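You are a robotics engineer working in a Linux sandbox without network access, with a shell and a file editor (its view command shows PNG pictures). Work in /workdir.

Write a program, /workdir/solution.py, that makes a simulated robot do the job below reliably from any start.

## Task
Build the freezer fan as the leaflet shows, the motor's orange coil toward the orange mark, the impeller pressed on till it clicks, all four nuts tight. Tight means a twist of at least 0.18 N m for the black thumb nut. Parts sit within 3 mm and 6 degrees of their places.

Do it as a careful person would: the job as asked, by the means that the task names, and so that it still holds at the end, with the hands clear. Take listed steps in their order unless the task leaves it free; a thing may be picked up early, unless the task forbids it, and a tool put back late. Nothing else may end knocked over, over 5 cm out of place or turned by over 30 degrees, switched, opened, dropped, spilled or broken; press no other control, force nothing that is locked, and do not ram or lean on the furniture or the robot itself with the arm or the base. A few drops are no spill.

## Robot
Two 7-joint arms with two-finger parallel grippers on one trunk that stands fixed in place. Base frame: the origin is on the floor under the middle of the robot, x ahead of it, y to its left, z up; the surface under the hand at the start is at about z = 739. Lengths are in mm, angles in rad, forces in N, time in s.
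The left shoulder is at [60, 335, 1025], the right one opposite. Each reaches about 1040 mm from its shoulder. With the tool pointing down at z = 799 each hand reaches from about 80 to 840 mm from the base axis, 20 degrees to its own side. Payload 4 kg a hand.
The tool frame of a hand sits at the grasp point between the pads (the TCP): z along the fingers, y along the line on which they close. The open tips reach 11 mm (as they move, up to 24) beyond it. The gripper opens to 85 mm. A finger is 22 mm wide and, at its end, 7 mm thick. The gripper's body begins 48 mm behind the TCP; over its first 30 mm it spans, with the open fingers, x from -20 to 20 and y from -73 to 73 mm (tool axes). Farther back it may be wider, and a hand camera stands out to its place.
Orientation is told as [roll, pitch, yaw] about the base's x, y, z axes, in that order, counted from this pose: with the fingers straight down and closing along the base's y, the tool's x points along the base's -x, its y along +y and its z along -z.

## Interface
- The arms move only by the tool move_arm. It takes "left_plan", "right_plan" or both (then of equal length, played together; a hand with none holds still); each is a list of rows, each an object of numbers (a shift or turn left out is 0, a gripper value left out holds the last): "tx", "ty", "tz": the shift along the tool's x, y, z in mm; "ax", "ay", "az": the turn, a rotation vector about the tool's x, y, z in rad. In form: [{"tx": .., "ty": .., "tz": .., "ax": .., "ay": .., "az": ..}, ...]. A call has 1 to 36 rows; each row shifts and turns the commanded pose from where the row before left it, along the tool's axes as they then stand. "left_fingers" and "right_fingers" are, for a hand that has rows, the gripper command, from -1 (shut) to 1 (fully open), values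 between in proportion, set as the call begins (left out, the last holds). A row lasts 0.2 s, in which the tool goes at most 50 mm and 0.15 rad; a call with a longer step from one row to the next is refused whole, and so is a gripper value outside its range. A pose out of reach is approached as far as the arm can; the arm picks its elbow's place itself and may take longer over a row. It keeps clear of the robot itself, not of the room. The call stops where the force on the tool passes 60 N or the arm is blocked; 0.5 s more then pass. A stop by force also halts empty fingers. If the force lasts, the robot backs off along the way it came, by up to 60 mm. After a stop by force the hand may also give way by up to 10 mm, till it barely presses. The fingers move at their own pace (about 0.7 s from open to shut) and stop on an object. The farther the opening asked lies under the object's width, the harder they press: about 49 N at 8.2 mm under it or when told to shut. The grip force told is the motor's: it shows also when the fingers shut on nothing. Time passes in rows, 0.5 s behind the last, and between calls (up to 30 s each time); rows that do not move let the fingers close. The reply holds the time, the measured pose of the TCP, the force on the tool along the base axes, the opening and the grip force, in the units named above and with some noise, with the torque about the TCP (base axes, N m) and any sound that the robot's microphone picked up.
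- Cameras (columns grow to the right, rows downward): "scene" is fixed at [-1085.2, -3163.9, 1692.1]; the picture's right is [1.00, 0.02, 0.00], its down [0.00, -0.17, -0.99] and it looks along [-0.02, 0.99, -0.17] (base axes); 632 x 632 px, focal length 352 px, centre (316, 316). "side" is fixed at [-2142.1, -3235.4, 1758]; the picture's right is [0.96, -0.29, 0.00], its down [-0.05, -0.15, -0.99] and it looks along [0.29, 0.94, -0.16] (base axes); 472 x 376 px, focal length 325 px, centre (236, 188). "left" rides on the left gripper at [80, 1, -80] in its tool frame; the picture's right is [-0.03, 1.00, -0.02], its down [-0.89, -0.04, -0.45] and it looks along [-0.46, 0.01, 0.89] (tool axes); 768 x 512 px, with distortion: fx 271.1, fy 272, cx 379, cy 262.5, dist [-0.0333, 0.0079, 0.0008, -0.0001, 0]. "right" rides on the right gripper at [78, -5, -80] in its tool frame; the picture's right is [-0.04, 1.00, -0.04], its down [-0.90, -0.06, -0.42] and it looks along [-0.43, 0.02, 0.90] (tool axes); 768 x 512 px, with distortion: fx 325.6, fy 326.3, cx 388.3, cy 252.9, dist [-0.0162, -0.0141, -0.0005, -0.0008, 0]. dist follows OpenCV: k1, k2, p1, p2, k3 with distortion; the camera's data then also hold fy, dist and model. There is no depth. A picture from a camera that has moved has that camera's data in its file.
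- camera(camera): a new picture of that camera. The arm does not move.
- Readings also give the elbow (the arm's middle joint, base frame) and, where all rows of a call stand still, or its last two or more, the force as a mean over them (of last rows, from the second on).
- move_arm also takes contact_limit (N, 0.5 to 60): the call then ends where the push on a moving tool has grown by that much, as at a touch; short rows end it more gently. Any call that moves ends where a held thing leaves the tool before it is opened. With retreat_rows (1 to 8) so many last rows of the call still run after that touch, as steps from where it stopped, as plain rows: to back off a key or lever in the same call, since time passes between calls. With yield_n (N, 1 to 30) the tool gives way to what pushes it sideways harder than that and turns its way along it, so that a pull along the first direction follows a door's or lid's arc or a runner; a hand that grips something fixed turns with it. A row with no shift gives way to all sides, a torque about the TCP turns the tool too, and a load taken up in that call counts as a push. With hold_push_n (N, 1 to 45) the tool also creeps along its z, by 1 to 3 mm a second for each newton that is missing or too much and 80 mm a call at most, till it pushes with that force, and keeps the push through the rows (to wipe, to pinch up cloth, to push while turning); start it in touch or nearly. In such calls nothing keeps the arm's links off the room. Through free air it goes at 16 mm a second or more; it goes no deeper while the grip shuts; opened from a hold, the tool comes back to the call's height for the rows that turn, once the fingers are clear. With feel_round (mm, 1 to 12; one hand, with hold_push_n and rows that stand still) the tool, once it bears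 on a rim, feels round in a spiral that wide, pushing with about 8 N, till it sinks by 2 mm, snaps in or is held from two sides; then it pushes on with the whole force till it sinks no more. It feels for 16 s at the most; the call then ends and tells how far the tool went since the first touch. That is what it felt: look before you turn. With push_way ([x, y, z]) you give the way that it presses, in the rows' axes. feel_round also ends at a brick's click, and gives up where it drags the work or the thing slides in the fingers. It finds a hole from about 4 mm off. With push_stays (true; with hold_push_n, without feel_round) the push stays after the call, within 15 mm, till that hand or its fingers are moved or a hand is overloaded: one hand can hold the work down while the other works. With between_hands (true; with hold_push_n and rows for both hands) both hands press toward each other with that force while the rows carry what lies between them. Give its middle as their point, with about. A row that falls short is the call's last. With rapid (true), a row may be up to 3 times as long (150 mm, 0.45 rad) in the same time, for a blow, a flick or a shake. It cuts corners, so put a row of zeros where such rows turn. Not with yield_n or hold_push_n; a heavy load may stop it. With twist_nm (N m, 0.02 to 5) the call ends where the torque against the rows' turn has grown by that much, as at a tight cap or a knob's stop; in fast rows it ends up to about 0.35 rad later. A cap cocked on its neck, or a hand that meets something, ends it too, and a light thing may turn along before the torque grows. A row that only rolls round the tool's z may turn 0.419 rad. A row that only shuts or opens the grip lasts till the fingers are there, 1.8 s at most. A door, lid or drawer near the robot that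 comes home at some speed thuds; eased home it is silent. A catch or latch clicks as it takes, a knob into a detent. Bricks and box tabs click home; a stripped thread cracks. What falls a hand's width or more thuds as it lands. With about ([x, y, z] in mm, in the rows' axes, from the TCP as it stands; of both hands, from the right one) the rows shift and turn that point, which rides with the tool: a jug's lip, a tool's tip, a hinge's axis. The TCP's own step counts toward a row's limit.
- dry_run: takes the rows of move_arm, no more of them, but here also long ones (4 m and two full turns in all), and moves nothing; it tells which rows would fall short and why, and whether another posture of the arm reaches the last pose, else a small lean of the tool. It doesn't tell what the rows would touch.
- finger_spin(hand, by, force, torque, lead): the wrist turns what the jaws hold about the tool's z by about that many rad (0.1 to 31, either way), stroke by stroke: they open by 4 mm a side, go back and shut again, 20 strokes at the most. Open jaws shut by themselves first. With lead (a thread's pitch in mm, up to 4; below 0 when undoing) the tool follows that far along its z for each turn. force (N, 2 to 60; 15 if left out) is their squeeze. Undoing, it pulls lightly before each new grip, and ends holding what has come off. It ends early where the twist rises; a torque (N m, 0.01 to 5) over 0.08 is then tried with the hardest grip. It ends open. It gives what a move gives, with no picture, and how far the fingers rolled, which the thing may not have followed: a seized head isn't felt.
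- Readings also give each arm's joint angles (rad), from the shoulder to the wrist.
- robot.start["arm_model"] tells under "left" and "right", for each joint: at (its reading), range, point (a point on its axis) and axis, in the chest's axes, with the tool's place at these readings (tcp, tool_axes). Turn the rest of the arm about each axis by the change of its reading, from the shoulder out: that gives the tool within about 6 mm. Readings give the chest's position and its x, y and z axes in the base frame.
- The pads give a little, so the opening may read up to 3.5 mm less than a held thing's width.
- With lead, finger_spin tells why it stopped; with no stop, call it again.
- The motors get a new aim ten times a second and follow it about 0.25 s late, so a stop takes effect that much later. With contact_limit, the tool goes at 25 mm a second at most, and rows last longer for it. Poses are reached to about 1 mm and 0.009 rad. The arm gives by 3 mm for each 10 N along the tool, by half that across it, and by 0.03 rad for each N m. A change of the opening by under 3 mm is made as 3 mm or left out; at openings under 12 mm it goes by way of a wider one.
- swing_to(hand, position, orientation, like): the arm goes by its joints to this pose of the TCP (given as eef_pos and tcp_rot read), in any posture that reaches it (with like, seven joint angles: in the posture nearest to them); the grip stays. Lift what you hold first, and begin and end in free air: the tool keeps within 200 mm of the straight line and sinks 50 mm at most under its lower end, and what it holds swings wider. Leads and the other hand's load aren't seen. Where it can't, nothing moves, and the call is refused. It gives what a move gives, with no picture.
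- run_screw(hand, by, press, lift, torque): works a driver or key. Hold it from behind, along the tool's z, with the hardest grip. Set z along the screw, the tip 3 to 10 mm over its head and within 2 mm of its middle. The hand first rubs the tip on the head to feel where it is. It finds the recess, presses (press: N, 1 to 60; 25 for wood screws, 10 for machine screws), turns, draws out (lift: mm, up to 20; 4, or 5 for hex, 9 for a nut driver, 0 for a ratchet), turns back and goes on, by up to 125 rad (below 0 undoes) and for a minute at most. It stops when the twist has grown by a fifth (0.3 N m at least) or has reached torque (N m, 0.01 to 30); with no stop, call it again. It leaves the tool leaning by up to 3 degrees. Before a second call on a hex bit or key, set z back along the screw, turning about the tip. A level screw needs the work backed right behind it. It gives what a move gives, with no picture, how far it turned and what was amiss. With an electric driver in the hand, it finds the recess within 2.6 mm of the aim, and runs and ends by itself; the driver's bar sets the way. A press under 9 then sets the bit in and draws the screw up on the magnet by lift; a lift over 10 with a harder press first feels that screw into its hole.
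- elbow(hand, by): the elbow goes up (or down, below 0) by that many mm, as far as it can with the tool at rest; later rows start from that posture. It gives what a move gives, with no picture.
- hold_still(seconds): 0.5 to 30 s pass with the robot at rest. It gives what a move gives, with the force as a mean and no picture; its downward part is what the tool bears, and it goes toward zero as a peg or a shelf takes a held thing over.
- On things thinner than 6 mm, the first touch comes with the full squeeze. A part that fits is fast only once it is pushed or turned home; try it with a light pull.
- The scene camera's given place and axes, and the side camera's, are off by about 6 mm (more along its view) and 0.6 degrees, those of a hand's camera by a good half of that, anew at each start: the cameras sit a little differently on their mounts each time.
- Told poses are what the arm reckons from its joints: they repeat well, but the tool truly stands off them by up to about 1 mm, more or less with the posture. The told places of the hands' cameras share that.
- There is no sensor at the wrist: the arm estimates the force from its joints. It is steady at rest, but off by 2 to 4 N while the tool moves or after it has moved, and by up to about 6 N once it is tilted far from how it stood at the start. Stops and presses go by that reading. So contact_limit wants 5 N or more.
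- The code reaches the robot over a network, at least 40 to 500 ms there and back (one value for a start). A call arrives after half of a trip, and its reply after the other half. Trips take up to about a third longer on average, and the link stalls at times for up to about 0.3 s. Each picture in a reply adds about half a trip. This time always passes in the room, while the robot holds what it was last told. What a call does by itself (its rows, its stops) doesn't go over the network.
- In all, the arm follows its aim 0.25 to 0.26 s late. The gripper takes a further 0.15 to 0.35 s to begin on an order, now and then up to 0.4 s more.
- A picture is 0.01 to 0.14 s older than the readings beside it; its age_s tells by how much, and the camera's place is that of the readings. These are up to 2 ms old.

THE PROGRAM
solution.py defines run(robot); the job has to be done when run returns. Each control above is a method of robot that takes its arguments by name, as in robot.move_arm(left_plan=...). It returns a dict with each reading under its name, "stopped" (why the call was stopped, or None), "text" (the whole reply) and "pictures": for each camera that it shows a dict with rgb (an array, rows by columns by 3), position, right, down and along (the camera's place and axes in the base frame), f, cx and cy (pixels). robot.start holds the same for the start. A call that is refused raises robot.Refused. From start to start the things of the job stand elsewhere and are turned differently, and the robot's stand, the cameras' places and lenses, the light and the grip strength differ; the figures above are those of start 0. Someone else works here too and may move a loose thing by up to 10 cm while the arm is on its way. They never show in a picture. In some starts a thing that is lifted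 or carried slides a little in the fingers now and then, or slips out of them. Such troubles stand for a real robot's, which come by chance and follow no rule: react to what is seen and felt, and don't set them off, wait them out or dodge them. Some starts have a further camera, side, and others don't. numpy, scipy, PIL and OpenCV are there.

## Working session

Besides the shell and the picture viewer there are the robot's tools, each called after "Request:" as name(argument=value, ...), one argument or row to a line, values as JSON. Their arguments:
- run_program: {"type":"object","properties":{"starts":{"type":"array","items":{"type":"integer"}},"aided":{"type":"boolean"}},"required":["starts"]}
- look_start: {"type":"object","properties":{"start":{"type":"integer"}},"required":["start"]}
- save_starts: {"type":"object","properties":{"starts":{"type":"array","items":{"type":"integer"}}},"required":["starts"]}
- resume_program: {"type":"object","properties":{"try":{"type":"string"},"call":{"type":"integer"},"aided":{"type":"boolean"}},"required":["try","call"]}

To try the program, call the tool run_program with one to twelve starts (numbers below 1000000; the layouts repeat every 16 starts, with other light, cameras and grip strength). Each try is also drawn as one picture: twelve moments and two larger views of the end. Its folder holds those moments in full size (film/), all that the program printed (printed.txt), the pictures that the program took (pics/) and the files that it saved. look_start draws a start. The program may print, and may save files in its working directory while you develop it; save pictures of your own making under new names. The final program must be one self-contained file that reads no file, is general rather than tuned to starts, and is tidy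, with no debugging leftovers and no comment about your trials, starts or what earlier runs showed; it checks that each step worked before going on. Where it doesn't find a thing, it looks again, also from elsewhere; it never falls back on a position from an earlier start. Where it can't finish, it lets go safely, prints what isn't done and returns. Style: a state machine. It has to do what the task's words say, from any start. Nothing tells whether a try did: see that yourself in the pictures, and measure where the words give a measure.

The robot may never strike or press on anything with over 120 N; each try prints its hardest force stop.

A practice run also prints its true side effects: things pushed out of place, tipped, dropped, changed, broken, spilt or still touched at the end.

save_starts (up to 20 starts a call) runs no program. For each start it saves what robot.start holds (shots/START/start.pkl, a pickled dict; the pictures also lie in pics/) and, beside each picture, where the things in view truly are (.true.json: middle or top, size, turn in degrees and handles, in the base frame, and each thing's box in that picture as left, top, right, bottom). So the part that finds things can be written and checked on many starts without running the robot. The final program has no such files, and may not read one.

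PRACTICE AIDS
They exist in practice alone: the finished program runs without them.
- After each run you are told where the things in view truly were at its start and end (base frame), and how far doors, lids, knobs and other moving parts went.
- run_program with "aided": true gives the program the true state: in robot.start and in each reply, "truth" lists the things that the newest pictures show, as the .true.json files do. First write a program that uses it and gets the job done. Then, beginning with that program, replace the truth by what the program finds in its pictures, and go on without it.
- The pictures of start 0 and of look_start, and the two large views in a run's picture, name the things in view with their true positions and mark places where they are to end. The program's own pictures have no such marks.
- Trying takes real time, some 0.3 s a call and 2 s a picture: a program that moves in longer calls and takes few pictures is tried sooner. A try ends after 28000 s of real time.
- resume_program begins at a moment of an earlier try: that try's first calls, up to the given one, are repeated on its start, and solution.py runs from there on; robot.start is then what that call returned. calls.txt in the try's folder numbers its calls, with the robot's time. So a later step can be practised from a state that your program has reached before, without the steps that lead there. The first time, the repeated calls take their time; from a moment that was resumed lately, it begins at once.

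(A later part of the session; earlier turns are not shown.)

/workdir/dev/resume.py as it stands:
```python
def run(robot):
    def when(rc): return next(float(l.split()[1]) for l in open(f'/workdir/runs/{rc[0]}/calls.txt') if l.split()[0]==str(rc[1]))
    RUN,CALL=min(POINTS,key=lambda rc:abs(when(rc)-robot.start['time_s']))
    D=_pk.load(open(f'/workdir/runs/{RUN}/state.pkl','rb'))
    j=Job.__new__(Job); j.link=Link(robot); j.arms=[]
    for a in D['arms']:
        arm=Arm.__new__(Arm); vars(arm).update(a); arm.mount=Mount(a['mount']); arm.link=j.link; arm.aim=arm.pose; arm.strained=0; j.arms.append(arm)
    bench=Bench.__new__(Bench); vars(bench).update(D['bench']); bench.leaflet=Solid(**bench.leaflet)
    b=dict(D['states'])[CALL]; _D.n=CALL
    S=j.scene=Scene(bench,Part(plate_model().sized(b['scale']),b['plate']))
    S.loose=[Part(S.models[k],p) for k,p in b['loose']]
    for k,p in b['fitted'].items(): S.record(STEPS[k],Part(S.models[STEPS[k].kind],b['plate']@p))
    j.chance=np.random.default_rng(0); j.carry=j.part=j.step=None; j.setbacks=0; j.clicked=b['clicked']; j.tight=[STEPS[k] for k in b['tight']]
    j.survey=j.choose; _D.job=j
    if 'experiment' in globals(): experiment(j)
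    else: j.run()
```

Request:
run_program(
  starts=[160,164,165,167,168,169,170,171,172,174],
  aided=true,
)

```text
start 160: the program ran to its end; ended at 1089 s after 515 calls; force stops 0; side effects: none; picture: runs/017_start160/film.png
truly, at the start (base frame, mm): fan base plate middle [625.0, -153.0, 795.0], turned -139.0 degrees; motor cushion middle [501.0, 60.0, 755.0], turned -100.0 degrees; fan motor middle [501.0, 153.0, 780.0], turned -67.0 degrees; drip ring middle [690.0, -402.0, 753.0], turned 125.0 degrees; fan shroud middle [701.0, 56.0, 766.0], turned -176.0 degrees; fan guard middle [676.0, -545.0, 756.0], turned -169.0 degrees; fan spacer middle [564.0, 235.0, 772.0], turned -42.0 degrees; fan spacer middle [580.0, 131.0, 772.0], turned -92.0 degrees; fan spacer middle [746.0, 209.0, 772.0], turned 178.0 degrees; fan spacer middle [581.0, 163.0, 772.0], turned 97.0 degrees; fan impeller middle [495.0, -359.0, 762.0], turned -63.0 degrees; black thumb nut middle [485.0, -444.0, 755.0], turned -25.0 degrees; black thumb nut middle [502.0, 250.0, 755.0], turned -61.0 degrees; black thumb nut middle [652.0, -361.0, 755.0], turned 131.0 degrees; black thumb nut middle [366.0, -476.0, 755.0], turned -97.0 degrees; fan motor board middle [627.0, 121.0, 744.0], turned -100.0 degrees
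truly, at the end (base frame, mm): fan base plate middle [609.0, -137.0, 795.0], turned -140.0 degrees; motor cushion middle [609.0, -137.0, 753.0], turned -140.0 degrees; fan motor middle [604.0, -131.0, 782.0], turned -139.0 degrees; drip ring middle [610.0, -137.0, 792.0], turned 152.0 degrees; fan shroud middle [609.0, -136.0, 813.0], turned 130.0 degrees; fan guard middle [609.0, -137.0, 838.0], turned -140.0 degrees; fan spacer middle [603.0, -222.0, 770.0], turned -23.0 degrees; fan spacer middle [524.0, -131.0, 770.0], turned -34.0 degrees; fan spacer middle [616.0, -53.0, 770.0], turned 164.0 degrees; fan spacer middle [694.0, -143.0, 770.0], turned 43.0 degrees; fan impeller middle [610.0, -137.0, 812.0], turned -34.0 degrees; black thumb nut middle [524.0, -130.0, 845.0], turned -4.0 degrees; black thumb nut middle [616.0, -52.0, 845.0], turned -83.0 degrees; black thumb nut middle [694.0, -144.0, 845.0], turned 163.0 degrees; black thumb nut middle [602.0, -222.0, 845.0], turned -62.0 degrees; cleaning cupboard first door middle [205.0, 477.0, 953.0], turned to 0.0 degrees (shut 0.0, open 95.0)
truly, parts that move: cleaning cupboard first door turns from 0 (shut) to 95 (open) degrees: 0 at the start, 0 to 0 on the way, 0 at the end
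base plate and 14 parts found
fan pulled within reach
cushion fitted
motor fitted
drip ring fitted
impeller fitted
impeller clicked
spacer fitted
spacer fitted
spacer fitted
spacer fitted
shroud fitted
guard fitted
nut fitted
nut fitted
nut fitted
pick: the nut is not under the hand
inspect: the nut is not where it was seen
nut fitted
Traceback (most recent call last):
  File "solution.py", line 2276, in g
    try: return f(j)
                ~^^^
  File "solution.py", line 2134, in run_down
    step = self.next_nut(self.snug)
TypeError: _state.<locals>.g() takes 1 positional argument but 2 were given

start 164: the program ran to its end; ended at 1581 s after 652 calls; force stops 0; side effects: none; picture: runs/017_start164/film.png
truly, at the start (base frame, mm): fan base plate middle [676.0, -96.0, 802.0], turned -100.0 degrees; motor cushion middle [542.0, 124.0, 764.0], turned -91.0 degrees; fan motor middle [579.0, 229.0, 789.0], turned 22.0 degrees; drip ring middle [579.0, 338.0, 762.0], turned 63.0 degrees; fan shroud middle [687.0, 119.0, 775.0], turned -68.0 degrees; fan guard middle [727.0, -280.0, 765.0], turned -116.0 degrees; fan spacer middle [503.0, 264.0, 781.0], turned -14.0 degrees; fan spacer middle [778.0, 254.0, 781.0], turned 122.0 degrees; fan spacer middle [831.0, 136.0, 757.0], turned 88.0 degrees; fan spacer middle [681.0, 271.0, 781.0], turned 129.0 degrees; fan impeller middle [552.0, -289.0, 771.0], turned 58.0 degrees; black thumb nut middle [548.0, -368.0, 764.0], turned -109.0 degrees; black thumb nut middle [509.0, -397.0, 764.0], turned -176.0 degrees; black thumb nut middle [649.0, -437.0, 764.0], turned -78.0 degrees; black thumb nut middle [752.0, -464.0, 764.0], turned 91.0 degrees; cleaning cupboard first door middle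 [223.0, 509.0, 962.0], turned to 0.0 degrees (shut 0.0, open 95.0)
truly, at the end (base frame, mm): fan base plate middle [571.0, -59.0, 802.0], turned -100.0 degrees; motor cushion middle [571.0, -59.0, 762.0], turned -100.0 degrees; fan motor middle [564.0, -57.0, 790.0], turned -100.0 degrees; fan shroud middle [571.0, -59.0, 819.0], turned -100.0 degrees; fan guard middle [571.0, -58.0, 863.0], turned -98.0 degrees; fan spacer middle [504.0, -106.0, 778.0], turned -38.0 degrees; fan spacer middle [618.0, -126.0, 778.0], turned 77.0 degrees; fan spacer middle [523.0, 8.0, 778.0], turned -106.0 degrees; fan spacer middle [638.0, -11.0, 778.0], turned 148.0 degrees; fan impeller middle [571.0, -58.0, 818.0], turned 68.0 degrees; black thumb nut middle [548.0, -368.0, 764.0], turned -109.0 degrees; black thumb nut middle [509.0, -397.0, 764.0], turned -176.0 degrees; black thumb nut middle [649.0, -437.0, 764.0], turned -78.0 degrees; black thumb nut middle [752.0, -464.0, 764.0], turned 91.0 degrees; cleaning cupboard first door middle [223.0, 509.0, 962.0], turned to 0.0 degrees (shut 0.0, open 95.0)
truly, parts that move: cleaning cupboard first door turns from 0 (shut) to 95 (open) degrees: 0 at the start, 0 to 0 on the way, 0 at the end
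base plate and 14 parts found
fan pulled within reach
cushion fitted
motor fitted
drip ring fitted
impeller fitted
impeller clicked
spacer fitted
spacer fitted
spacer fitted
spacer fitted
shroud fitted
bring: the right arm stopped on its way: stopped in row 9 (right hand): the held thing left the tool; the commanded pose is now the measured one
bring: the right arm stopped on its way: stopped in row 4 (right hand): the held thing left the tool; the commanded pose is now the measured one
search: no guard was found
search: no guard was found
search: no guard was found
search: no guard was found
search: no guard was found
Not done: 1 x guard not fitted, 4 x nut not fitted, 4 x nut not tight

start 165: the program ran to its end; ended at 1287 s after 601 calls; force stops 0; side effects: none; picture: runs/017_start165/film.png
truly, at the start (base frame, mm): fan base plate middle [577.0, 32.0, 784.0], turned 81.0 degrees; motor cushion middle [401.0, 258.0, 747.0], turned -96.0 degrees; fan motor middle [376.0, 389.0, 771.0], turned -143.0 degrees; drip ring middle [428.0, 425.0, 745.0], turned -101.0 degrees; fan shroud middle [520.0, 273.0, 757.0], turned 64.0 degrees; fan guard middle [608.0, -228.0, 748.0], turned 131.0 degrees; fan spacer middle [571.0, 372.0, 763.0], turned -113.0 degrees; fan spacer middle [646.0, 210.0, 763.0], turned -117.0 degrees; fan spacer middle [671.0, 365.0, 763.0], turned 129.0 degrees; fan spacer middle [473.0, 430.0, 763.0], turned -154.0 degrees; fan impeller middle [464.0, -162.0, 754.0], turned -43.0 degrees; black thumb nut middle [502.0, -258.0, 747.0], turned 52.0 degrees; black thumb nut middle [364.0, -295.0, 747.0], turned -130.0 degrees; black thumb nut middle [610.0, -357.0, 747.0], turned 158.0 degrees; black thumb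 nut middle [410.0, -240.0, 747.0], turned -147.0 degrees; fan motor board middle [514.0, 328.0, 735.0], turned -96.0 degrees
truly, at the end (base frame, mm): fan base plate middle [577.0, 31.0, 784.0], turned 81.0 degrees; motor cushion middle [577.0, 31.0, 744.0], turned -98.0 degrees; fan motor middle [584.0, 30.0, 772.0], turned 81.0 degrees; drip ring middle [577.0, 31.0, 781.0], turned -141.0 degrees; fan shroud middle [577.0, 32.0, 801.0], turned 81.0 degrees; fan guard middle [576.0, 31.0, 825.0], turned 171.0 degrees; fan spacer middle [511.0, -16.0, 760.0], turned -127.0 degrees; fan spacer middle [624.0, -35.0, 760.0], turned -157.0 degrees; fan spacer middle [529.0, 97.0, 760.0], turned 90.0 degrees; fan spacer middle [643.0, 79.0, 760.0], turned 161.0 degrees; fan impeller middle [577.0, 31.0, 800.0], turned -23.0 degrees; black thumb nut middle [529.0, 97.0, 833.0], turned 75.0 degrees; black thumb nut middle [624.0, -34.0, 833.0], turned 141.0 degrees; black thumb nut middle [642.0, 79.0, 833.0], turned 109.0 degrees; black thumb nut middle [511.0, -16.0, 833.0], turned -119.0 degrees; fan leaflet middle [871.0, 49.0, 863.0], turned -86.0 degrees
truly, parts that move: cleaning cupboard first door turns from 0 (shut) to 95 (open) degrees: 0 at the start, 0 to 0 on the way, 0 at the end
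base plate and 14 parts found
cushion fitted
motor fitted
drip ring fitted
impeller fitted
impeller clicked
spacer fitted
spacer fitted
spacer fitted
spacer fitted
shroud fitted
guard fitted
nut fitted
nut fitted
nut fitted
check: the nut does not sit in its place
inspect: the nut is not where it was seen
nut fitted
Traceback (most recent call last):
  File "solution.py", line 2276, in g
    try: return f(j)
                ~^^^
  File "solution.py", line 2134, in run_down
    step = self.next_nut(self.snug)
TypeError: _state.<locals>.g() takes 1 positional argument but 2 were given

start 167: the program ran to its end; ended at 1005 s after 454 calls; force stops 0; side effects: none; picture: runs/017_start167/film.png
truly, at the start (base frame, mm): fan base plate middle [620.0, 31.0, 796.0], turned -92.0 degrees; motor cushion middle [455.0, 237.0, 755.0], turned -95.0 degrees; fan motor middle [619.0, 436.0, 781.0], turned 97.0 degrees; drip ring middle [568.0, 400.0, 753.0], turned 76.0 degrees; fan shroud middle [677.0, 285.0, 766.0], turned 75.0 degrees; fan guard middle [574.0, -185.0, 756.0], turned -90.0 degrees; fan spacer middle [426.0, 402.0, 773.0], turned -107.0 degrees; fan spacer middle [437.0, 439.0, 773.0], turned -75.0 degrees; fan spacer middle [688.0, 417.0, 773.0], turned -6.0 degrees; fan spacer middle [525.0, 341.0, 773.0], turned 130.0 degrees; fan impeller middle [424.0, -191.0, 762.0], turned 20.0 degrees; black thumb nut middle [488.0, -318.0, 755.0], turned 55.0 degrees; black thumb nut middle [403.0, -396.0, 755.0], turned -99.0 degrees; black thumb nut middle [414.0, -315.0, 755.0], turned 3.0 degrees; black thumb nut middle [636.0, -307.0, 755.0], turned -78.0 degrees; fan motor board middle [574.0, 315.0, 744.0], turned -95.0 degrees
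truly, at the end (base frame, mm): fan base plate middle [620.0, 31.0, 796.0], turned -93.0 degrees; motor cushion middle [620.0, 30.0, 753.0], turned 87.0 degrees; fan motor middle [612.0, 32.0, 784.0], turned -93.0 degrees; drip ring middle [621.0, 31.0, 793.0], turned 37.0 degrees; fan shroud middle [621.0, 31.0, 815.0], turned -3.0 degrees; fan guard middle [621.0, 31.0, 841.0], turned -92.0 degrees; fan spacer middle [679.0, -33.0, 771.0], turned 116.0 degrees; fan spacer middle [685.0, 90.0, 771.0], turned -148.0 degrees; fan spacer middle [556.0, -28.0, 771.0], turned -52.0 degrees; fan spacer middle [561.0, 94.0, 771.0], turned 105.0 degrees; fan impeller middle [621.0, 31.0, 814.0], turned 40.0 degrees; black thumb nut middle [561.0, 95.0, 849.0], turned 99.0 degrees; black thumb nut middle [679.0, -34.0, 849.0], turned -76.0 degrees; black thumb nut middle [556.0, -28.0, 849.0], turned 49.0 degrees; black thumb nut middle [685.0, 90.0, 849.0], turned -91.0 degrees; fan leaflet middle [869.0, -19.0, 872.0], turned -101.0 degrees
truly, parts that move: cleaning cupboard first door turns from 0 (shut) to 95 (open) degrees: 0 at the start, 0 to 0 on the way, 0 at the end
base plate and 14 parts found
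cushion fitted
motor fitted
drip ring fitted
impeller fitted
impeller clicked
spacer fitted
spacer fitted
spacer fitted
spacer fitted
shroud fitted
guard fitted
nut fitted
nut fitted
nut fitted
nut fitted
Traceback (most recent call last):
  File "solution.py", line 2276, in g
    try: return f(j)
                ~^^^
  File "solution.py", line 2134, in run_down
    step = self.next_nut(self.snug)
TypeError: _state.<locals>.g() takes 1 positional argument but 2 were given

start 168: the program ran to its end; ended at 1455 s after 776 calls; force stops 0; side effects: none; picture: runs/017_start168/film.png
truly, at the start (base frame, mm): fan base plate middle [722.0, -82.0, 785.0], turned -53.0 degrees; motor cushion middle [592.0, 139.0, 746.0], turned -91.0 degrees; fan motor middle [606.0, 214.0, 771.0], turned -119.0 degrees; drip ring middle [599.0, 342.0, 744.0], turned -31.0 degrees; fan shroud middle [728.0, 188.0, 757.0], turned 92.0 degrees; fan guard middle [708.0, -314.0, 747.0], turned 163.0 degrees; fan spacer middle [854.0, 196.0, 763.0], turned 118.0 degrees; fan spacer middle [676.0, 317.0, 763.0], turned 38.0 degrees; fan spacer middle [826.0, 291.0, 763.0], turned 27.0 degrees; fan spacer middle [562.0, 278.0, 763.0], turned -89.0 degrees; fan impeller middle [575.0, -258.0, 753.0], turned -17.0 degrees; black thumb nut middle [522.0, -391.0, 747.0], turned 44.0 degrees; black thumb nut middle [512.0, -445.0, 747.0], turned 147.0 degrees; black thumb nut middle [486.0, -374.0, 747.0], turned 38.0 degrees; black thumb nut middle [667.0, -459.0, 747.0], turned -120.0 degrees; fan motor board middle [706.0, 223.0, 735.0], turned -91.0 degrees
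truly, at the end (base frame, mm): fan base plate middle [599.0, -75.0, 785.0], turned -53.0 degrees; motor cushion middle [600.0, -74.0, 744.0], turned -53.0 degrees; fan motor middle [594.0, -79.0, 773.0], turned -52.0 degrees; drip ring middle [601.0, -75.0, 782.0], turned -63.0 degrees; fan shroud middle [600.0, -75.0, 802.0], turned 127.0 degrees; fan guard middle [600.0, -75.0, 827.0], turned -143.0 degrees; fan spacer middle [589.0, -156.0, 761.0], turned 61.0 degrees; fan spacer middle [681.0, -86.0, 761.0], turned -30.0 degrees; fan spacer middle [611.0, 7.0, 761.0], turned -27.0 degrees; fan spacer middle [517.0, -63.0, 761.0], turned -117.0 degrees; fan impeller middle [601.0, -74.0, 801.0], turned -1.0 degrees; black thumb nut middle [588.0, -157.0, 834.0], turned 71.0 degrees; black thumb nut middle [610.0, 8.0, 834.0], turned -177.0 degrees; black thumb nut middle [486.0, -374.0, 747.0], turned 38.0 degrees; black thumb nut middle [517.0, -64.0, 834.0], turned -75.0 degrees; cleaning cupboard first door middle [315.0, 558.0, 945.0], turned to 0.0 degrees (shut 0.0, open 95.0)
truly, parts that move: cleaning cupboard first door turns from 0 (shut) to 95 (open) degrees: 0 at the start, 0 to 0 on the way, 0 at the end
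base plate and 13 parts found
slide: the fan is still too far off
fan pulled within reach
cushion fitted
motor fitted
drip ring fitted
impeller fitted
impeller clicked
spacer fitted
spacer fitted
spacer fitted
spacer fitted
shroud fitted
guard fitted
nut fitted
nut fitted
nut fitted
search: no nut was found
search: no nut was found
search: no nut was found
search: no nut was found
search: no nut was found
search: no nut was found
search: no nut was found
Not done: 1 x nut not fitted, 4 x nut not tight

start 169: the program ran to its end; ended at 1210 s after 526 calls; force stops 0; side effects: none; picture: runs/017_start169/film.png
truly, at the start (base frame, mm): fan base plate middle [689.0, -88.0, 785.0], turned 86.0 degrees; motor cushion middle [489.0, 163.0, 747.0], turned -95.0 degrees; fan motor middle [552.0, 278.0, 772.0], turned 131.0 degrees; drip ring middle [546.0, 363.0, 745.0], turned -122.0 degrees; fan shroud middle [676.0, 177.0, 758.0], turned 97.0 degrees; fan guard middle [670.0, -330.0, 748.0], turned 131.0 degrees; fan spacer middle [666.0, 306.0, 764.0], turned 4.0 degrees; fan spacer middle [465.0, 316.0, 764.0], turned -14.0 degrees; fan spacer middle [685.0, 342.0, 764.0], turned 146.0 degrees; fan spacer middle [774.0, 338.0, 764.0], turned 49.0 degrees; fan impeller middle [508.0, -274.0, 754.0], turned -146.0 degrees; black thumb nut middle [580.0, -388.0, 748.0], turned 37.0 degrees; black thumb nut middle [454.0, -399.0, 748.0], turned -170.0 degrees; black thumb nut middle [528.0, -450.0, 748.0], turned -117.0 degrees; black thumb nut middle [610.0, -474.0, 748.0], turned -50.0 degrees; cleaning cupboard first door middle [206.0, 556.0, 945.0], turned to 0.0 degrees (shut 0.0, open 95.0)
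truly, at the end (base frame, mm): fan base plate middle [595.0, -33.0, 785.0], turned 86.0 degrees; motor cushion middle [595.0, -34.0, 744.0], turned -94.0 degrees; fan motor middle [604.0, -34.0, 773.0], turned 86.0 degrees; drip ring middle [596.0, -34.0, 782.0], turned -166.0 degrees; fan shroud middle [595.0, -34.0, 802.0], turned 86.0 degrees; fan guard middle [595.0, -33.0, 827.0], turned 176.0 degrees; fan spacer middle [650.0, -96.0, 761.0], turned -68.0 degrees; fan spacer middle [540.0, 29.0, 761.0], turned -35.0 degrees; fan spacer middle [533.0, -88.0, 761.0], turned 76.0 degrees; fan spacer middle [657.0, 20.0, 761.0], turned -1.0 degrees; fan impeller middle [596.0, -34.0, 801.0], turned -141.0 degrees; black thumb nut middle [657.0, 21.0, 836.0], turned 67.0 degrees; black thumb nut middle [540.0, 29.0, 836.0], turned -128.0 degrees; black thumb nut middle [649.0, -96.0, 836.0], turned -133.0 degrees; black thumb nut middle [532.0, -88.0, 836.0], turned -10.0 degrees; cleaning cupboard first door middle [206.0, 556.0, 945.0], turned to 0.0 degrees (shut 0.0, open 95.0)
truly, parts that move: cleaning cupboard first door turns from 0 (shut) to 95 (open) degrees: 0 at the start, 0 to 0 on the way, 0 at the end
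base plate and 14 parts found
fan pulled within reach
cushion fitted
motor fitted
drip ring fitted
impeller fitted
impeller clicked
spacer fitted
spacer fitted
spacer fitted
spacer fitted
shroud fitted
guard fitted
nut fitted
nut fitted
bring: the right arm stopped on its way: stopped in row 4 (right hand): the held thing left the tool; the commanded pose is now the measured one
nut fitted
nut fitted
Traceback (most recent call last):
  File "solution.py", line 2276, in g
    try: return f(j)
                ~^^^
  File "solution.py", line 2134, in run_down
    step = self.next_nut(self.snug)
TypeError: _state.<locals>.g() takes 1 positional argument but 2 were given

start 170: the program ran to its end; ended at 1254 s after 508 calls; force stops 0; side effects: none; picture: runs/017_start170/film.png
truly, at the start (base frame, mm): fan base plate middle [685.0, 69.0, 788.0], turned -164.0 degrees; motor cushion middle [495.0, 248.0, 750.0], turned -94.0 degrees; fan motor middle [564.0, 353.0, 775.0], turned -99.0 degrees; drip ring middle [714.0, 368.0, 748.0], turned 97.0 degrees; fan shroud middle [731.0, 273.0, 761.0], turned 180.0 degrees; fan guard middle [688.0, -223.0, 751.0], turned -88.0 degrees; fan spacer middle [672.0, 377.0, 767.0], turned -83.0 degrees; fan spacer middle [538.0, 287.0, 767.0], turned 152.0 degrees; fan spacer middle [476.0, 435.0, 767.0], turned -72.0 degrees; fan spacer middle [669.0, 420.0, 767.0], turned 41.0 degrees; fan impeller middle [547.0, -164.0, 757.0], turned 67.0 degrees; black thumb nut middle [608.0, -326.0, 751.0], turned -50.0 degrees; black thumb nut middle [516.0, -339.0, 751.0], turned 178.0 degrees; black thumb nut middle [592.0, -361.0, 751.0], turned 73.0 degrees; black thumb nut middle [702.0, -348.0,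 751.0], turned 30.0 degrees; fan motor board middle [607.0, 320.0, 740.0], turned -94.0 degrees
truly, at the end (base frame, mm): fan base plate middle [592.0, 22.0, 788.0], turned -164.0 degrees; motor cushion middle [593.0, 22.0, 748.0], turned -164.0 degrees; fan motor middle [590.0, 30.0, 777.0], turned -164.0 degrees; drip ring middle [593.0, 22.0, 785.0], turned 68.0 degrees; fan shroud middle [592.0, 23.0, 805.0], turned -164.0 degrees; fan guard middle [593.0, 23.0, 830.0], turned -74.0 degrees; fan spacer middle [632.0, 93.0, 765.0], turned -158.0 degrees; fan spacer middle [553.0, -50.0, 765.0], turned 64.0 degrees; fan spacer middle [664.0, -17.0, 765.0], turned -117.0 degrees; fan spacer middle [521.0, 61.0, 765.0], turned -52.0 degrees; fan impeller middle [593.0, 23.0, 804.0], turned 79.0 degrees; black thumb nut middle [553.0, -49.0, 838.0], turned -78.0 degrees; black thumb nut middle [521.0, 61.0, 838.0], turned -129.0 degrees; black thumb nut middle [631.0, 93.0, 838.0], turned -177.0 degrees; black thumb nut middle [663.0, -17.0, 838.0], turned 59.0 degrees; fan motor board middle [607.0, 320.0, 740.0], turned -94.0 degrees
truly, parts that move: cleaning cupboard first door turns from 0 (shut) to 95 (open) degrees: 0 at the start, 0 to 0 on the way, 0 at the end
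base plate and 14 parts found
fan pulled within reach
cushion fitted
motor fitted
drip ring fitted
pick: the impeller is not under the hand
inspect: the impeller is not where it was seen
impeller fitted
impeller clicked
spacer fitted
spacer fitted
spacer fitted
spacer fitted
shroud fitted
guard fitted
nut fitted
nut fitted
nut fitted
nut fitted
Traceback (most recent call last):
  File "solution.py", line 2276, in g
    try: return f(j)
                ~^^^
  File "solution.py", line 2134, in run_down
    step = self.next_nut(self.snug)
TypeError: _state.<locals>.g() takes 1 positional argument but 2 were given

start 171: the program ran to its end; ended at 1080 s after 514 calls; force stops 0; side effects: none; picture: runs/017_start171/film.png
truly, at the start (base frame, mm): fan base plate middle [729.0, 92.0, 790.0], turned -1.0 degrees; motor cushion middle [528.0, 288.0, 752.0], turned -88.0 degrees; fan motor middle [515.0, 367.0, 778.0], turned 165.0 degrees; drip ring middle [639.0, 419.0, 750.0], turned 84.0 degrees; fan shroud middle [731.0, 310.0, 763.0], turned 136.0 degrees; fan guard middle [785.0, -137.0, 753.0], turned 28.0 degrees; fan spacer middle [564.0, 378.0, 770.0], turned 167.0 degrees; fan spacer middle [593.0, 475.0, 770.0], turned 178.0 degrees; fan spacer middle [687.0, 481.0, 770.0], turned -23.0 degrees; fan spacer middle [744.0, 441.0, 770.0], turned -10.0 degrees; fan impeller middle [595.0, -131.0, 760.0], turned -70.0 degrees; black thumb nut middle [563.0, -219.0, 753.0], turned 56.0 degrees; black thumb nut middle [538.0, -281.0, 753.0], turned -97.0 degrees; black thumb nut middle [708.0, -291.0, 753.0], turned -142.0 degrees; black thumb nut middle [787.0, -279.0, 753.0], turned -48.0 degrees; fan motor board middle [630.0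, 372.0, 741.0], turned -88.0 degrees
truly, at the end (base frame, mm): fan base plate middle [579.0, 53.0, 790.0], turned -1.0 degrees; motor cushion middle [579.0, 53.0, 749.0], turned -1.0 degrees; fan motor middle [579.0, 44.0, 778.0], turned -1.0 degrees; drip ring middle [579.0, 52.0, 787.0], turned 42.0 degrees; fan shroud middle [579.0, 52.0, 808.0], turned -1.0 degrees; fan guard middle [579.0, 53.0, 833.0], turned 89.0 degrees; fan spacer middle [639.0, 110.0, 766.0], turned 169.0 degrees; fan spacer middle [519.0, -5.0, 766.0], turned 138.0 degrees; fan spacer middle [521.0, 113.0, 766.0], turned -62.0 degrees; fan spacer middle [637.0, -8.0, 766.0], turned -55.0 degrees; fan impeller middle [579.0, 52.0, 807.0], turned -67.0 degrees; black thumb nut middle [519.0, -5.0, 841.0], turned 92.0 degrees; black thumb nut middle [639.0, 111.0, 841.0], turned 27.0 degrees; black thumb nut middle [521.0, 113.0, 841.0], turned -104.0 degrees; black thumb nut middle [637.0, -7.0, 841.0], turned -29.0 degrees; fan motor board middle [630.0, 372.0, 741.0], turned -88.0 degrees
truly, parts that move: cleaning cupboard first door turns from 0 (shut) to 95 (open) degrees: 0 at the start, 0 to 0 on the way, 0 at the end
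base plate and 14 parts found
slide: the fingers closed to 45.2 mm on a width of 54.3 mm
slide: the fingers closed to 45.2 mm on a width of 54.3 mm
fan pulled within reach
cushion fitted
motor fitted
drip ring fitted
impeller fitted
impeller clicked
spacer fitted
spacer fitted
spacer fitted
spacer fitted
shroud fitted
guard fitted
nut fitted
nut fitted
nut fitted
nut fitted
Traceback (most recent call last):
  File "solution.py", line 2276, in g
    try: return f(j)
                ~^^^
  File "solution.py", line 2134, in run_down
    step = self.next_nut(self.snug)
TypeError: _state.<locals>.g() takes 1 positional argument but 2 were given

start 172: the program ran to its end; ended at 1012 s after 454 calls; force stops 0; side effects: none; picture: runs/017_start172/film.png
truly, at the start (base frame, mm): fan base plate middle [564.0, -30.0, 787.0], turned -107.0 degrees; motor cushion middle [457.0, 209.0, 746.0], turned -91.0 degrees; fan motor middle [462.0, 288.0, 772.0], turned 146.0 degrees; drip ring middle [575.0, 423.0, 744.0], turned 15.0 degrees; fan shroud middle [603.0, 234.0, 757.0], turned 158.0 degrees; fan guard middle [585.0, -237.0, 747.0], turned 54.0 degrees; fan spacer middle [614.0, 429.0, 764.0], turned -43.0 degrees; fan spacer middle [424.0, 335.0, 764.0], turned -102.0 degrees; fan spacer middle [694.0, 389.0, 764.0], turned -89.0 degrees; fan spacer middle [465.0, 386.0, 764.0], turned 51.0 degrees; fan impeller middle [439.0, -199.0, 754.0], turned -161.0 degrees; black thumb nut middle [415.0, -332.0, 747.0], turned -49.0 degrees; black thumb nut middle [513.0, -405.0, 747.0], turned 164.0 degrees; black thumb nut middle [375.0, -280.0, 747.0], turned -137.0 degrees; black thumb nut middle [353.0, -346.0, 747.0], turned 67.0 degrees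; fan motor board middle [562.0, 297.0, 735.0], turned -91.0 degrees
truly, at the end (base frame, mm): fan base plate middle [564.0, -30.0, 787.0], turned -107.0 degrees; motor cushion middle [564.0, -30.0, 745.0], turned -107.0 degrees; fan motor middle [556.0, -28.0, 775.0], turned -107.0 degrees; drip ring middle [564.0, -30.0, 784.0], turned -22.0 degrees; fan shroud middle [564.0, -30.0, 805.0], turned 73.0 degrees; fan guard middle [564.0, -29.0, 831.0], turned 72.0 degrees; fan spacer middle [488.0, -70.0, 762.0], turned -79.0 degrees; fan spacer middle [639.0, 10.0, 762.0], turned -129.0 degrees; fan spacer middle [525.0, 46.0, 762.0], turned -134.0 degrees; fan spacer middle [604.0, -107.0, 762.0], turned 7.0 degrees; fan impeller middle [564.0, -31.0, 804.0], turned -140.0 degrees; black thumb nut middle [488.0, -70.0, 838.0], turned -12.0 degrees; black thumb nut middle [640.0, 10.0, 838.0], turned -145.0 degrees; black thumb nut middle [524.0, 46.0, 838.0], turned 145.0 degrees; black thumb nut middle [604.0, -106.0, 838.0], turned -11.0 degrees; fan leaflet middle [859.0, 93.0, 864.0], turned -102.0 degrees
truly, parts that move: cleaning cupboard first door turns from 0 (shut) to 95 (open) degrees: 0 at the start, 0 to 0 on the way, 0 at the end
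base plate and 14 parts found
cushion fitted
motor fitted
drip ring fitted
impeller fitted
impeller clicked
spacer fitted
spacer fitted
spacer fitted
spacer fitted
shroud fitted
guard fitted
nut fitted
nut fitted
nut fitted
nut fitted
Traceback (most recent call last):
  File "solution.py", line 2276, in g
    try: return f(j)
                ~^^^
  File "solution.py", line 2134, in run_down
    step = self.next_nut(self.snug)
TypeError: _state.<locals>.g() takes 1 positional argument but 2 were given

start 174: the program ran to its end; ended at 1129 s after 513 calls; force stops 0; side effects: none; picture: runs/017_start174/film.png
truly, at the start (base frame, mm): fan base plate middle [707.0, -83.0, 795.0], turned -130.0 degrees; motor cushion middle [503.0, 144.0, 755.0], turned -93.0 degrees; fan motor middle [485.0, 219.0, 780.0], turned -7.0 degrees; drip ring middle [669.0, 274.0, 753.0], turned -44.0 degrees; fan shroud middle [713.0, 115.0, 766.0], turned 159.0 degrees; fan guard middle [611.0, -330.0, 756.0], turned 164.0 degrees; fan spacer middle [559.0, 259.0, 772.0], turned 139.0 degrees; fan spacer middle [596.0, 203.0, 772.0], turned 31.0 degrees; fan spacer middle [573.0, 343.0, 772.0], turned -37.0 degrees; fan spacer middle [742.0, 258.0, 772.0], turned 157.0 degrees; fan impeller middle [482.0, -244.0, 762.0], turned 10.0 degrees; black thumb nut middle [500.0, -334.0, 755.0], turned 42.0 degrees; black thumb nut middle [437.0, -320.0, 755.0], turned 99.0 degrees; black thumb nut middle [528.0, -433.0, 755.0], turned 43.0 degrees; black thumb nut middle [591.0, -482.0, 755.0], turned 123.0 degrees; fan motor board middle [611.0, 222.0, 744.0], turned -93.0 degrees
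truly, at the end (base frame, mm): fan base plate middle [602.0, -91.0, 795.0], turned -129.0 degrees; motor cushion middle [603.0, -91.0, 753.0], turned 52.0 degrees; fan motor middle [596.0, -86.0, 783.0], turned -128.0 degrees; drip ring middle [602.0, -91.0, 792.0], turned -77.0 degrees; fan shroud middle [603.0, -91.0, 813.0], turned 141.0 degrees; fan guard middle [603.0, -91.0, 839.0], turned 141.0 degrees; fan spacer middle [612.0, -176.0, 771.0], turned 162.0 degrees; fan spacer middle [593.0, -6.0, 771.0], turned 1.0 degrees; fan spacer middle [518.0, -100.0, 771.0], turned -74.0 degrees; fan spacer middle [688.0, -82.0, 771.0], turned 95.0 degrees; fan impeller middle [603.0, -91.0, 812.0], turned 34.0 degrees; black thumb nut middle [517.0, -100.0, 846.0], turned 56.0 degrees; black thumb nut middle [593.0, -6.0, 846.0], turned 127.0 degrees; black thumb nut middle [687.0, -82.0, 846.0], turned 70.0 degrees; black thumb nut middle [611.0, -176.0, 846.0], turned 164.0 degrees; cleaning cupboard first door middle [193.0, 534.0, 953.0], turned to 0.0 degrees (shut 0.0, open 95.0)
truly, parts that move: cleaning cupboard first door turns from 0 (shut) to 95 (open) degrees: 0 at the start, 0 to 0 on the way, 0 at the end
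base plate and 14 parts found
fan pulled within reach
cushion fitted
motor fitted
drip ring fitted
insert: the impeller sticks on its way down
impeller fitted
impeller clicked
spacer fitted
spacer fitted
spacer fitted
spacer fitted
shroud fitted
guard fitted
nut fitted
nut fitted
nut fitted
nut fitted
Traceback (most recent call last):
  File "solution.py", line 2276, in g
    try: return f(j)
                ~^^^
  File "solution.py", line 2134, in run_down
    step = self.next_nut(self.snug)
TypeError: _state.<locals>.g() takes 1 positional argument but 2 were given
```

```bash
cd /workdir && ls && wc -l src/*.py && cat dev/wrap.py && cat dev/build.sh dev/rbuild.sh
```

```text
__pycache__
dev
pics
runs
shots
solution.py
src
start0
truth.py
   125 src/a_geometry.py
   108 src/b_shapes.py
   129 src/c_view.py
   213 src/d_parts.py
    51 src/e1_stereo.py
    94 src/e2_fit.py
    87 src/e3_bench.py
   143 src/e4_find.py
   196 src/f_arm.py
   120 src/h_space.py
   134 src/i_grasp.py
   194 src/j_scene.py
   116 src/k_plans.py
   181 src/l_worker.py
   310 src/m_job.py
  2201 total


# ---- development wrapper
import time as _t, pickle as _pk, traceback as _tb, resource as _rs, sys as _sys
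np.set_printoptions(precision=2,suppress=True,linewidth=220)
_LOG=open('log.txt','w'); _T0=_t.time(); _print=print
class _D: n=0; pics=0; truth={}; views=[]; job=None; last=[]
def log(*a): _print(f'[{_D.n} p{_D.pics}]',*a,file=_LOG,flush=True)
def print(*a): _print(*a); log('>>>',*a)
def _ps(p): return f'{p[:3,3].round(1)} y{np.degrees(yaw_of(p)):.1f} t{np.degrees(tilt_of(p)):.1f}'
def _tr(part):
    ts=[t for t in _D.last if t['name'].endswith(part.model.name.replace('fan','plate')) and 'centre' in t]
    if not ts: return ''
    c=apply(part.pose,(part.model.cloud.min(0)+part.model.cloud.max(0))/2); t=min(ts,key=lambda t:norm(t['centre']-c))
    return f"TRUTH d={(c-t['centre']).round(1)} y{t.get('yaw')} t{t.get('tilt')}"
_call=Link.call
def _logged(self,control,**a):
    t=_t.time(); _D.n+=1; r=_call(self,control,**a)
    if control=='camera':
        _D.pics+=1; _D.last=r.get('truth',[])
        for x in _D.last:
            if 'centre' in x: _D.truth[(x['name'],tuple(np.round(np.array(x['centre'])/3)))]=x
    else:
        h=a.get('hand') or ('left' if 'left_plan' in a else 'right')
        ex=[l for l in r['text'].split('\n') if not l.startswith(('time_s','left_','right_','chest')) and 'allow a turn' not in l]
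        log(f"   {r['time_s']} {h[0]} {control[:6]}",{k.replace(h+'_',''):(len(v) if k.endswith('plan') else np.round(v,2).tolist()) for k,v in a.items() if k!='hand'},r[h+'_eef_pos'],r[h+'_tcp_rot'],'F',r[h+'_ft_force'],'Mz',r[h+'_moment'][2],'w',r[h+'_width'],r[h+'_grasp_force'],' | '.join(ex).replace("the force on the tool changed by as much as was asked; the commanded pose now lies on the row's line, as far along as the tool got",'TOUCH'),f'({_t.time()-t:.1f}s)')
    return r
Link.call=_logged
def _after(owner,name,fn):
    f=getattr(owner,name) if owner else globals()[name]
    def g(*a,**k):
        t=_t.process_time(); r=f(*a,**k)
        try: m=fn(r,*a,**k)
        except Exception: m=_tb.format_exc()
        if m: log(f' {name}:',m,f'({_t.process_time()-t:.1f}s)')
        return r
    g.__name__=name
    if owner: setattr(owner,name,g)
    else: globals()[name]=g
def _looked(v,arm):
    v.n=_D.pics; _D.views.append(dict(n=_D.pics,call=_D.n,hand=arm.name,told=v.told,tool=v.tool,opening=v.opening,error=arm.mount.error,truth=_D.last,elbow=arm.read('elbow'),q=arm.read('joint angles'),scene=_brief(_D.job)))
def _brief(j):
    S=j.scene; c=j.carry
    return S and dict(plate=S.plate.pose,scale=S.plate.model.scale,fitted={STEPS.index(k):v.pose for k,v in S.fitted.items()},loose=[(p.model.name,p.pose) for p in S.loose],load=c and (c.load.model.name,c.load.pose),clicked=j.clicked,tight=[STEPS.index(k) for k in j.tight])
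_after(Arm,'look',_looked)
_after(Arm,'twist_about',lambda r,a,p:f"{r:.3f} F{a.read('mean force')} Mz {a.read('moment')[2]} | F{(o:=_D.job.arms[a is _D.job.arms[0]]).read('mean force')} Mz {o.read('moment')[2]}")
_after(Scene,'track',lambda r,S,v,h=():f'{r} {_ps(S.plate.pose)} s={support(Part(S.fan,S.plate.pose),v,[*S.loose,*h]):.2f} {_tr(S.plate)}')
_after(Scene,'identify',lambda r,S,p,v:f'{p.model.name} '+(f'{_ps(r.pose)} moved {norm(r.middle-p.middle):.1f} s={support(r,v,S.others(p)):.2f} {_tr(r)}' if r else f'NONE {_ps(p.pose)} {_tr(p)}'))
def _seated(r,S,st,v):
    p=r or refit(S.seat(st),v,S.others(st),RESTING)[0]
    return f'{st.kind} {bool(r)} off {_ps(inverse(S.seat(st).pose)@p.pose)} s={support(p,v,S.others(st)):.2f} {_tr(p)}'
_after(Scene,'seated',_seated)
def _stock(r,S,v,reg):
    _D.last=list(_D.truth.values())
    return ''.join(f'\n      {p.model.name} {_ps(p.pose)} {_tr(p)}' for p in S.loose) or 'none'
_after(Scene,'take_stock',_stock)
_after(None,'in_hand',lambda r,l,v,o:f'shift {r.middle-l.middle} turn {np.degrees(rotvec_of(r.pose@inverse(l.pose)))} s={support(r.moved(v.tool),[v],o):.2f} {_tr(r.moved(v.tool))}')
def _carry(c,*a): return c and f'{c.arm.name} cost {c.cost:.2f} seat {c.to_seat} w{c.width:.1f} load {c.load.middle} lean {np.degrees([lean_of(c.tool_at(c.origin)),lean_of(c.tool_at(c.target))])} to {_ps(c.target)}' or 'NONE'
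_after(None,'plan_carry',_carry); _after(None,'plan_slide',_carry)
_after(None,'plan_tightening',lambda r,*a:'NONE' if not r else f'spinner {r[0].name} hold {r[2][:3,3]} lean {np.degrees(lean_of(r[2])):.0f}')
_after(Worker,'map_bench',lambda b,j,v:f'level {b.level:.1f} front {b.front} boards {b.boards.sum()*9} leaflet {b.leaflet.pose[:3,3]} {b.leaflet.half} room {j.arms[0].room}')
_after(Scene,'measure_nut',lambda r,S,st,v:f'gap {r:.2f} s={support(S.placed(st),v,S.others(st)):.2f} {_tr(S.placed(st))}')
_after(Worker,'line_up',lambda r,j:f'off {j.carry.held.middle-Part(j.carry.load.model,j.carry.target).middle}')
_STATES=[]
def _dump(j):
    b=j.scene and {k:(vars(v) if k=='leaflet' else v) for k,v in vars(j.scene.bench).items() if k!='leaflet_cloud'}
    _pk.dump(dict(bench=b,views=_D.views,truth=list(_D.truth.values()),states=_STATES,arms=[{k:(v.error if k=='mount' else v) for k,v in vars(a).items() if k!='link'} for a in j.arms]),open('state.pkl','wb'))
def _state(name):
    f=getattr(Job,name)
    def g(j):
        _D.job=j; log(f'== {name}  sim {j.link.readings.get("time_s")} real {_t.time()-_T0:.0f} cpu {_t.process_time():.0f} mem {_rs.getrusage(0).ru_maxrss//1000}')
        if name=='choose': _STATES.append((_D.n,_brief(j)))
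        if name in('choose','report','recover'): _dump(j)
        if name=='choose' and STOP(j) or _t.time()-_T0>LIMIT and name in('choose','recover') and not getattr(j,'quit',0): j.quit=1; return j.retire if j.scene else None
        try: return f(j)
        except Exception as e:
            if not isinstance(e,Setback): print(_tb.format_exc()); _dump(j); return None
            raise
    g.__name__=name; setattr(Job,name,g)
for _n in [n for n,f in vars(Job).items() if callable(f) and n not in('__init__','run','done','failed')]: _state(_n)
#!/bin/bash
# usage: build.sh 'stop condition on j' limit_seconds
cd /workdir; (cat src/*.py dev/wrap.py; echo "STOP=lambda j: ${1:-False}"; echo "LIMIT=${2:-9000}") > solution.py; python -m py_compile solution.py && python -c "exec(open('/workdir/solution.py').read())" && rm -f log.txt && echo built
#!/bin/bash
# usage: rbuild.sh "[('RUN',CALL),...]" 'stop condition' limit [experiment.py]
cd /workdir; (cat src/*.py dev/wrap.py dev/resume.py $4; echo "POINTS=$1"; echo "STOP=lambda j: ${2:-False}"; echo "LIMIT=${3:-9000}") > solution.py; python -c "exec(open('/workdir/solution.py').read())" && rm -f log.txt && echo built
```

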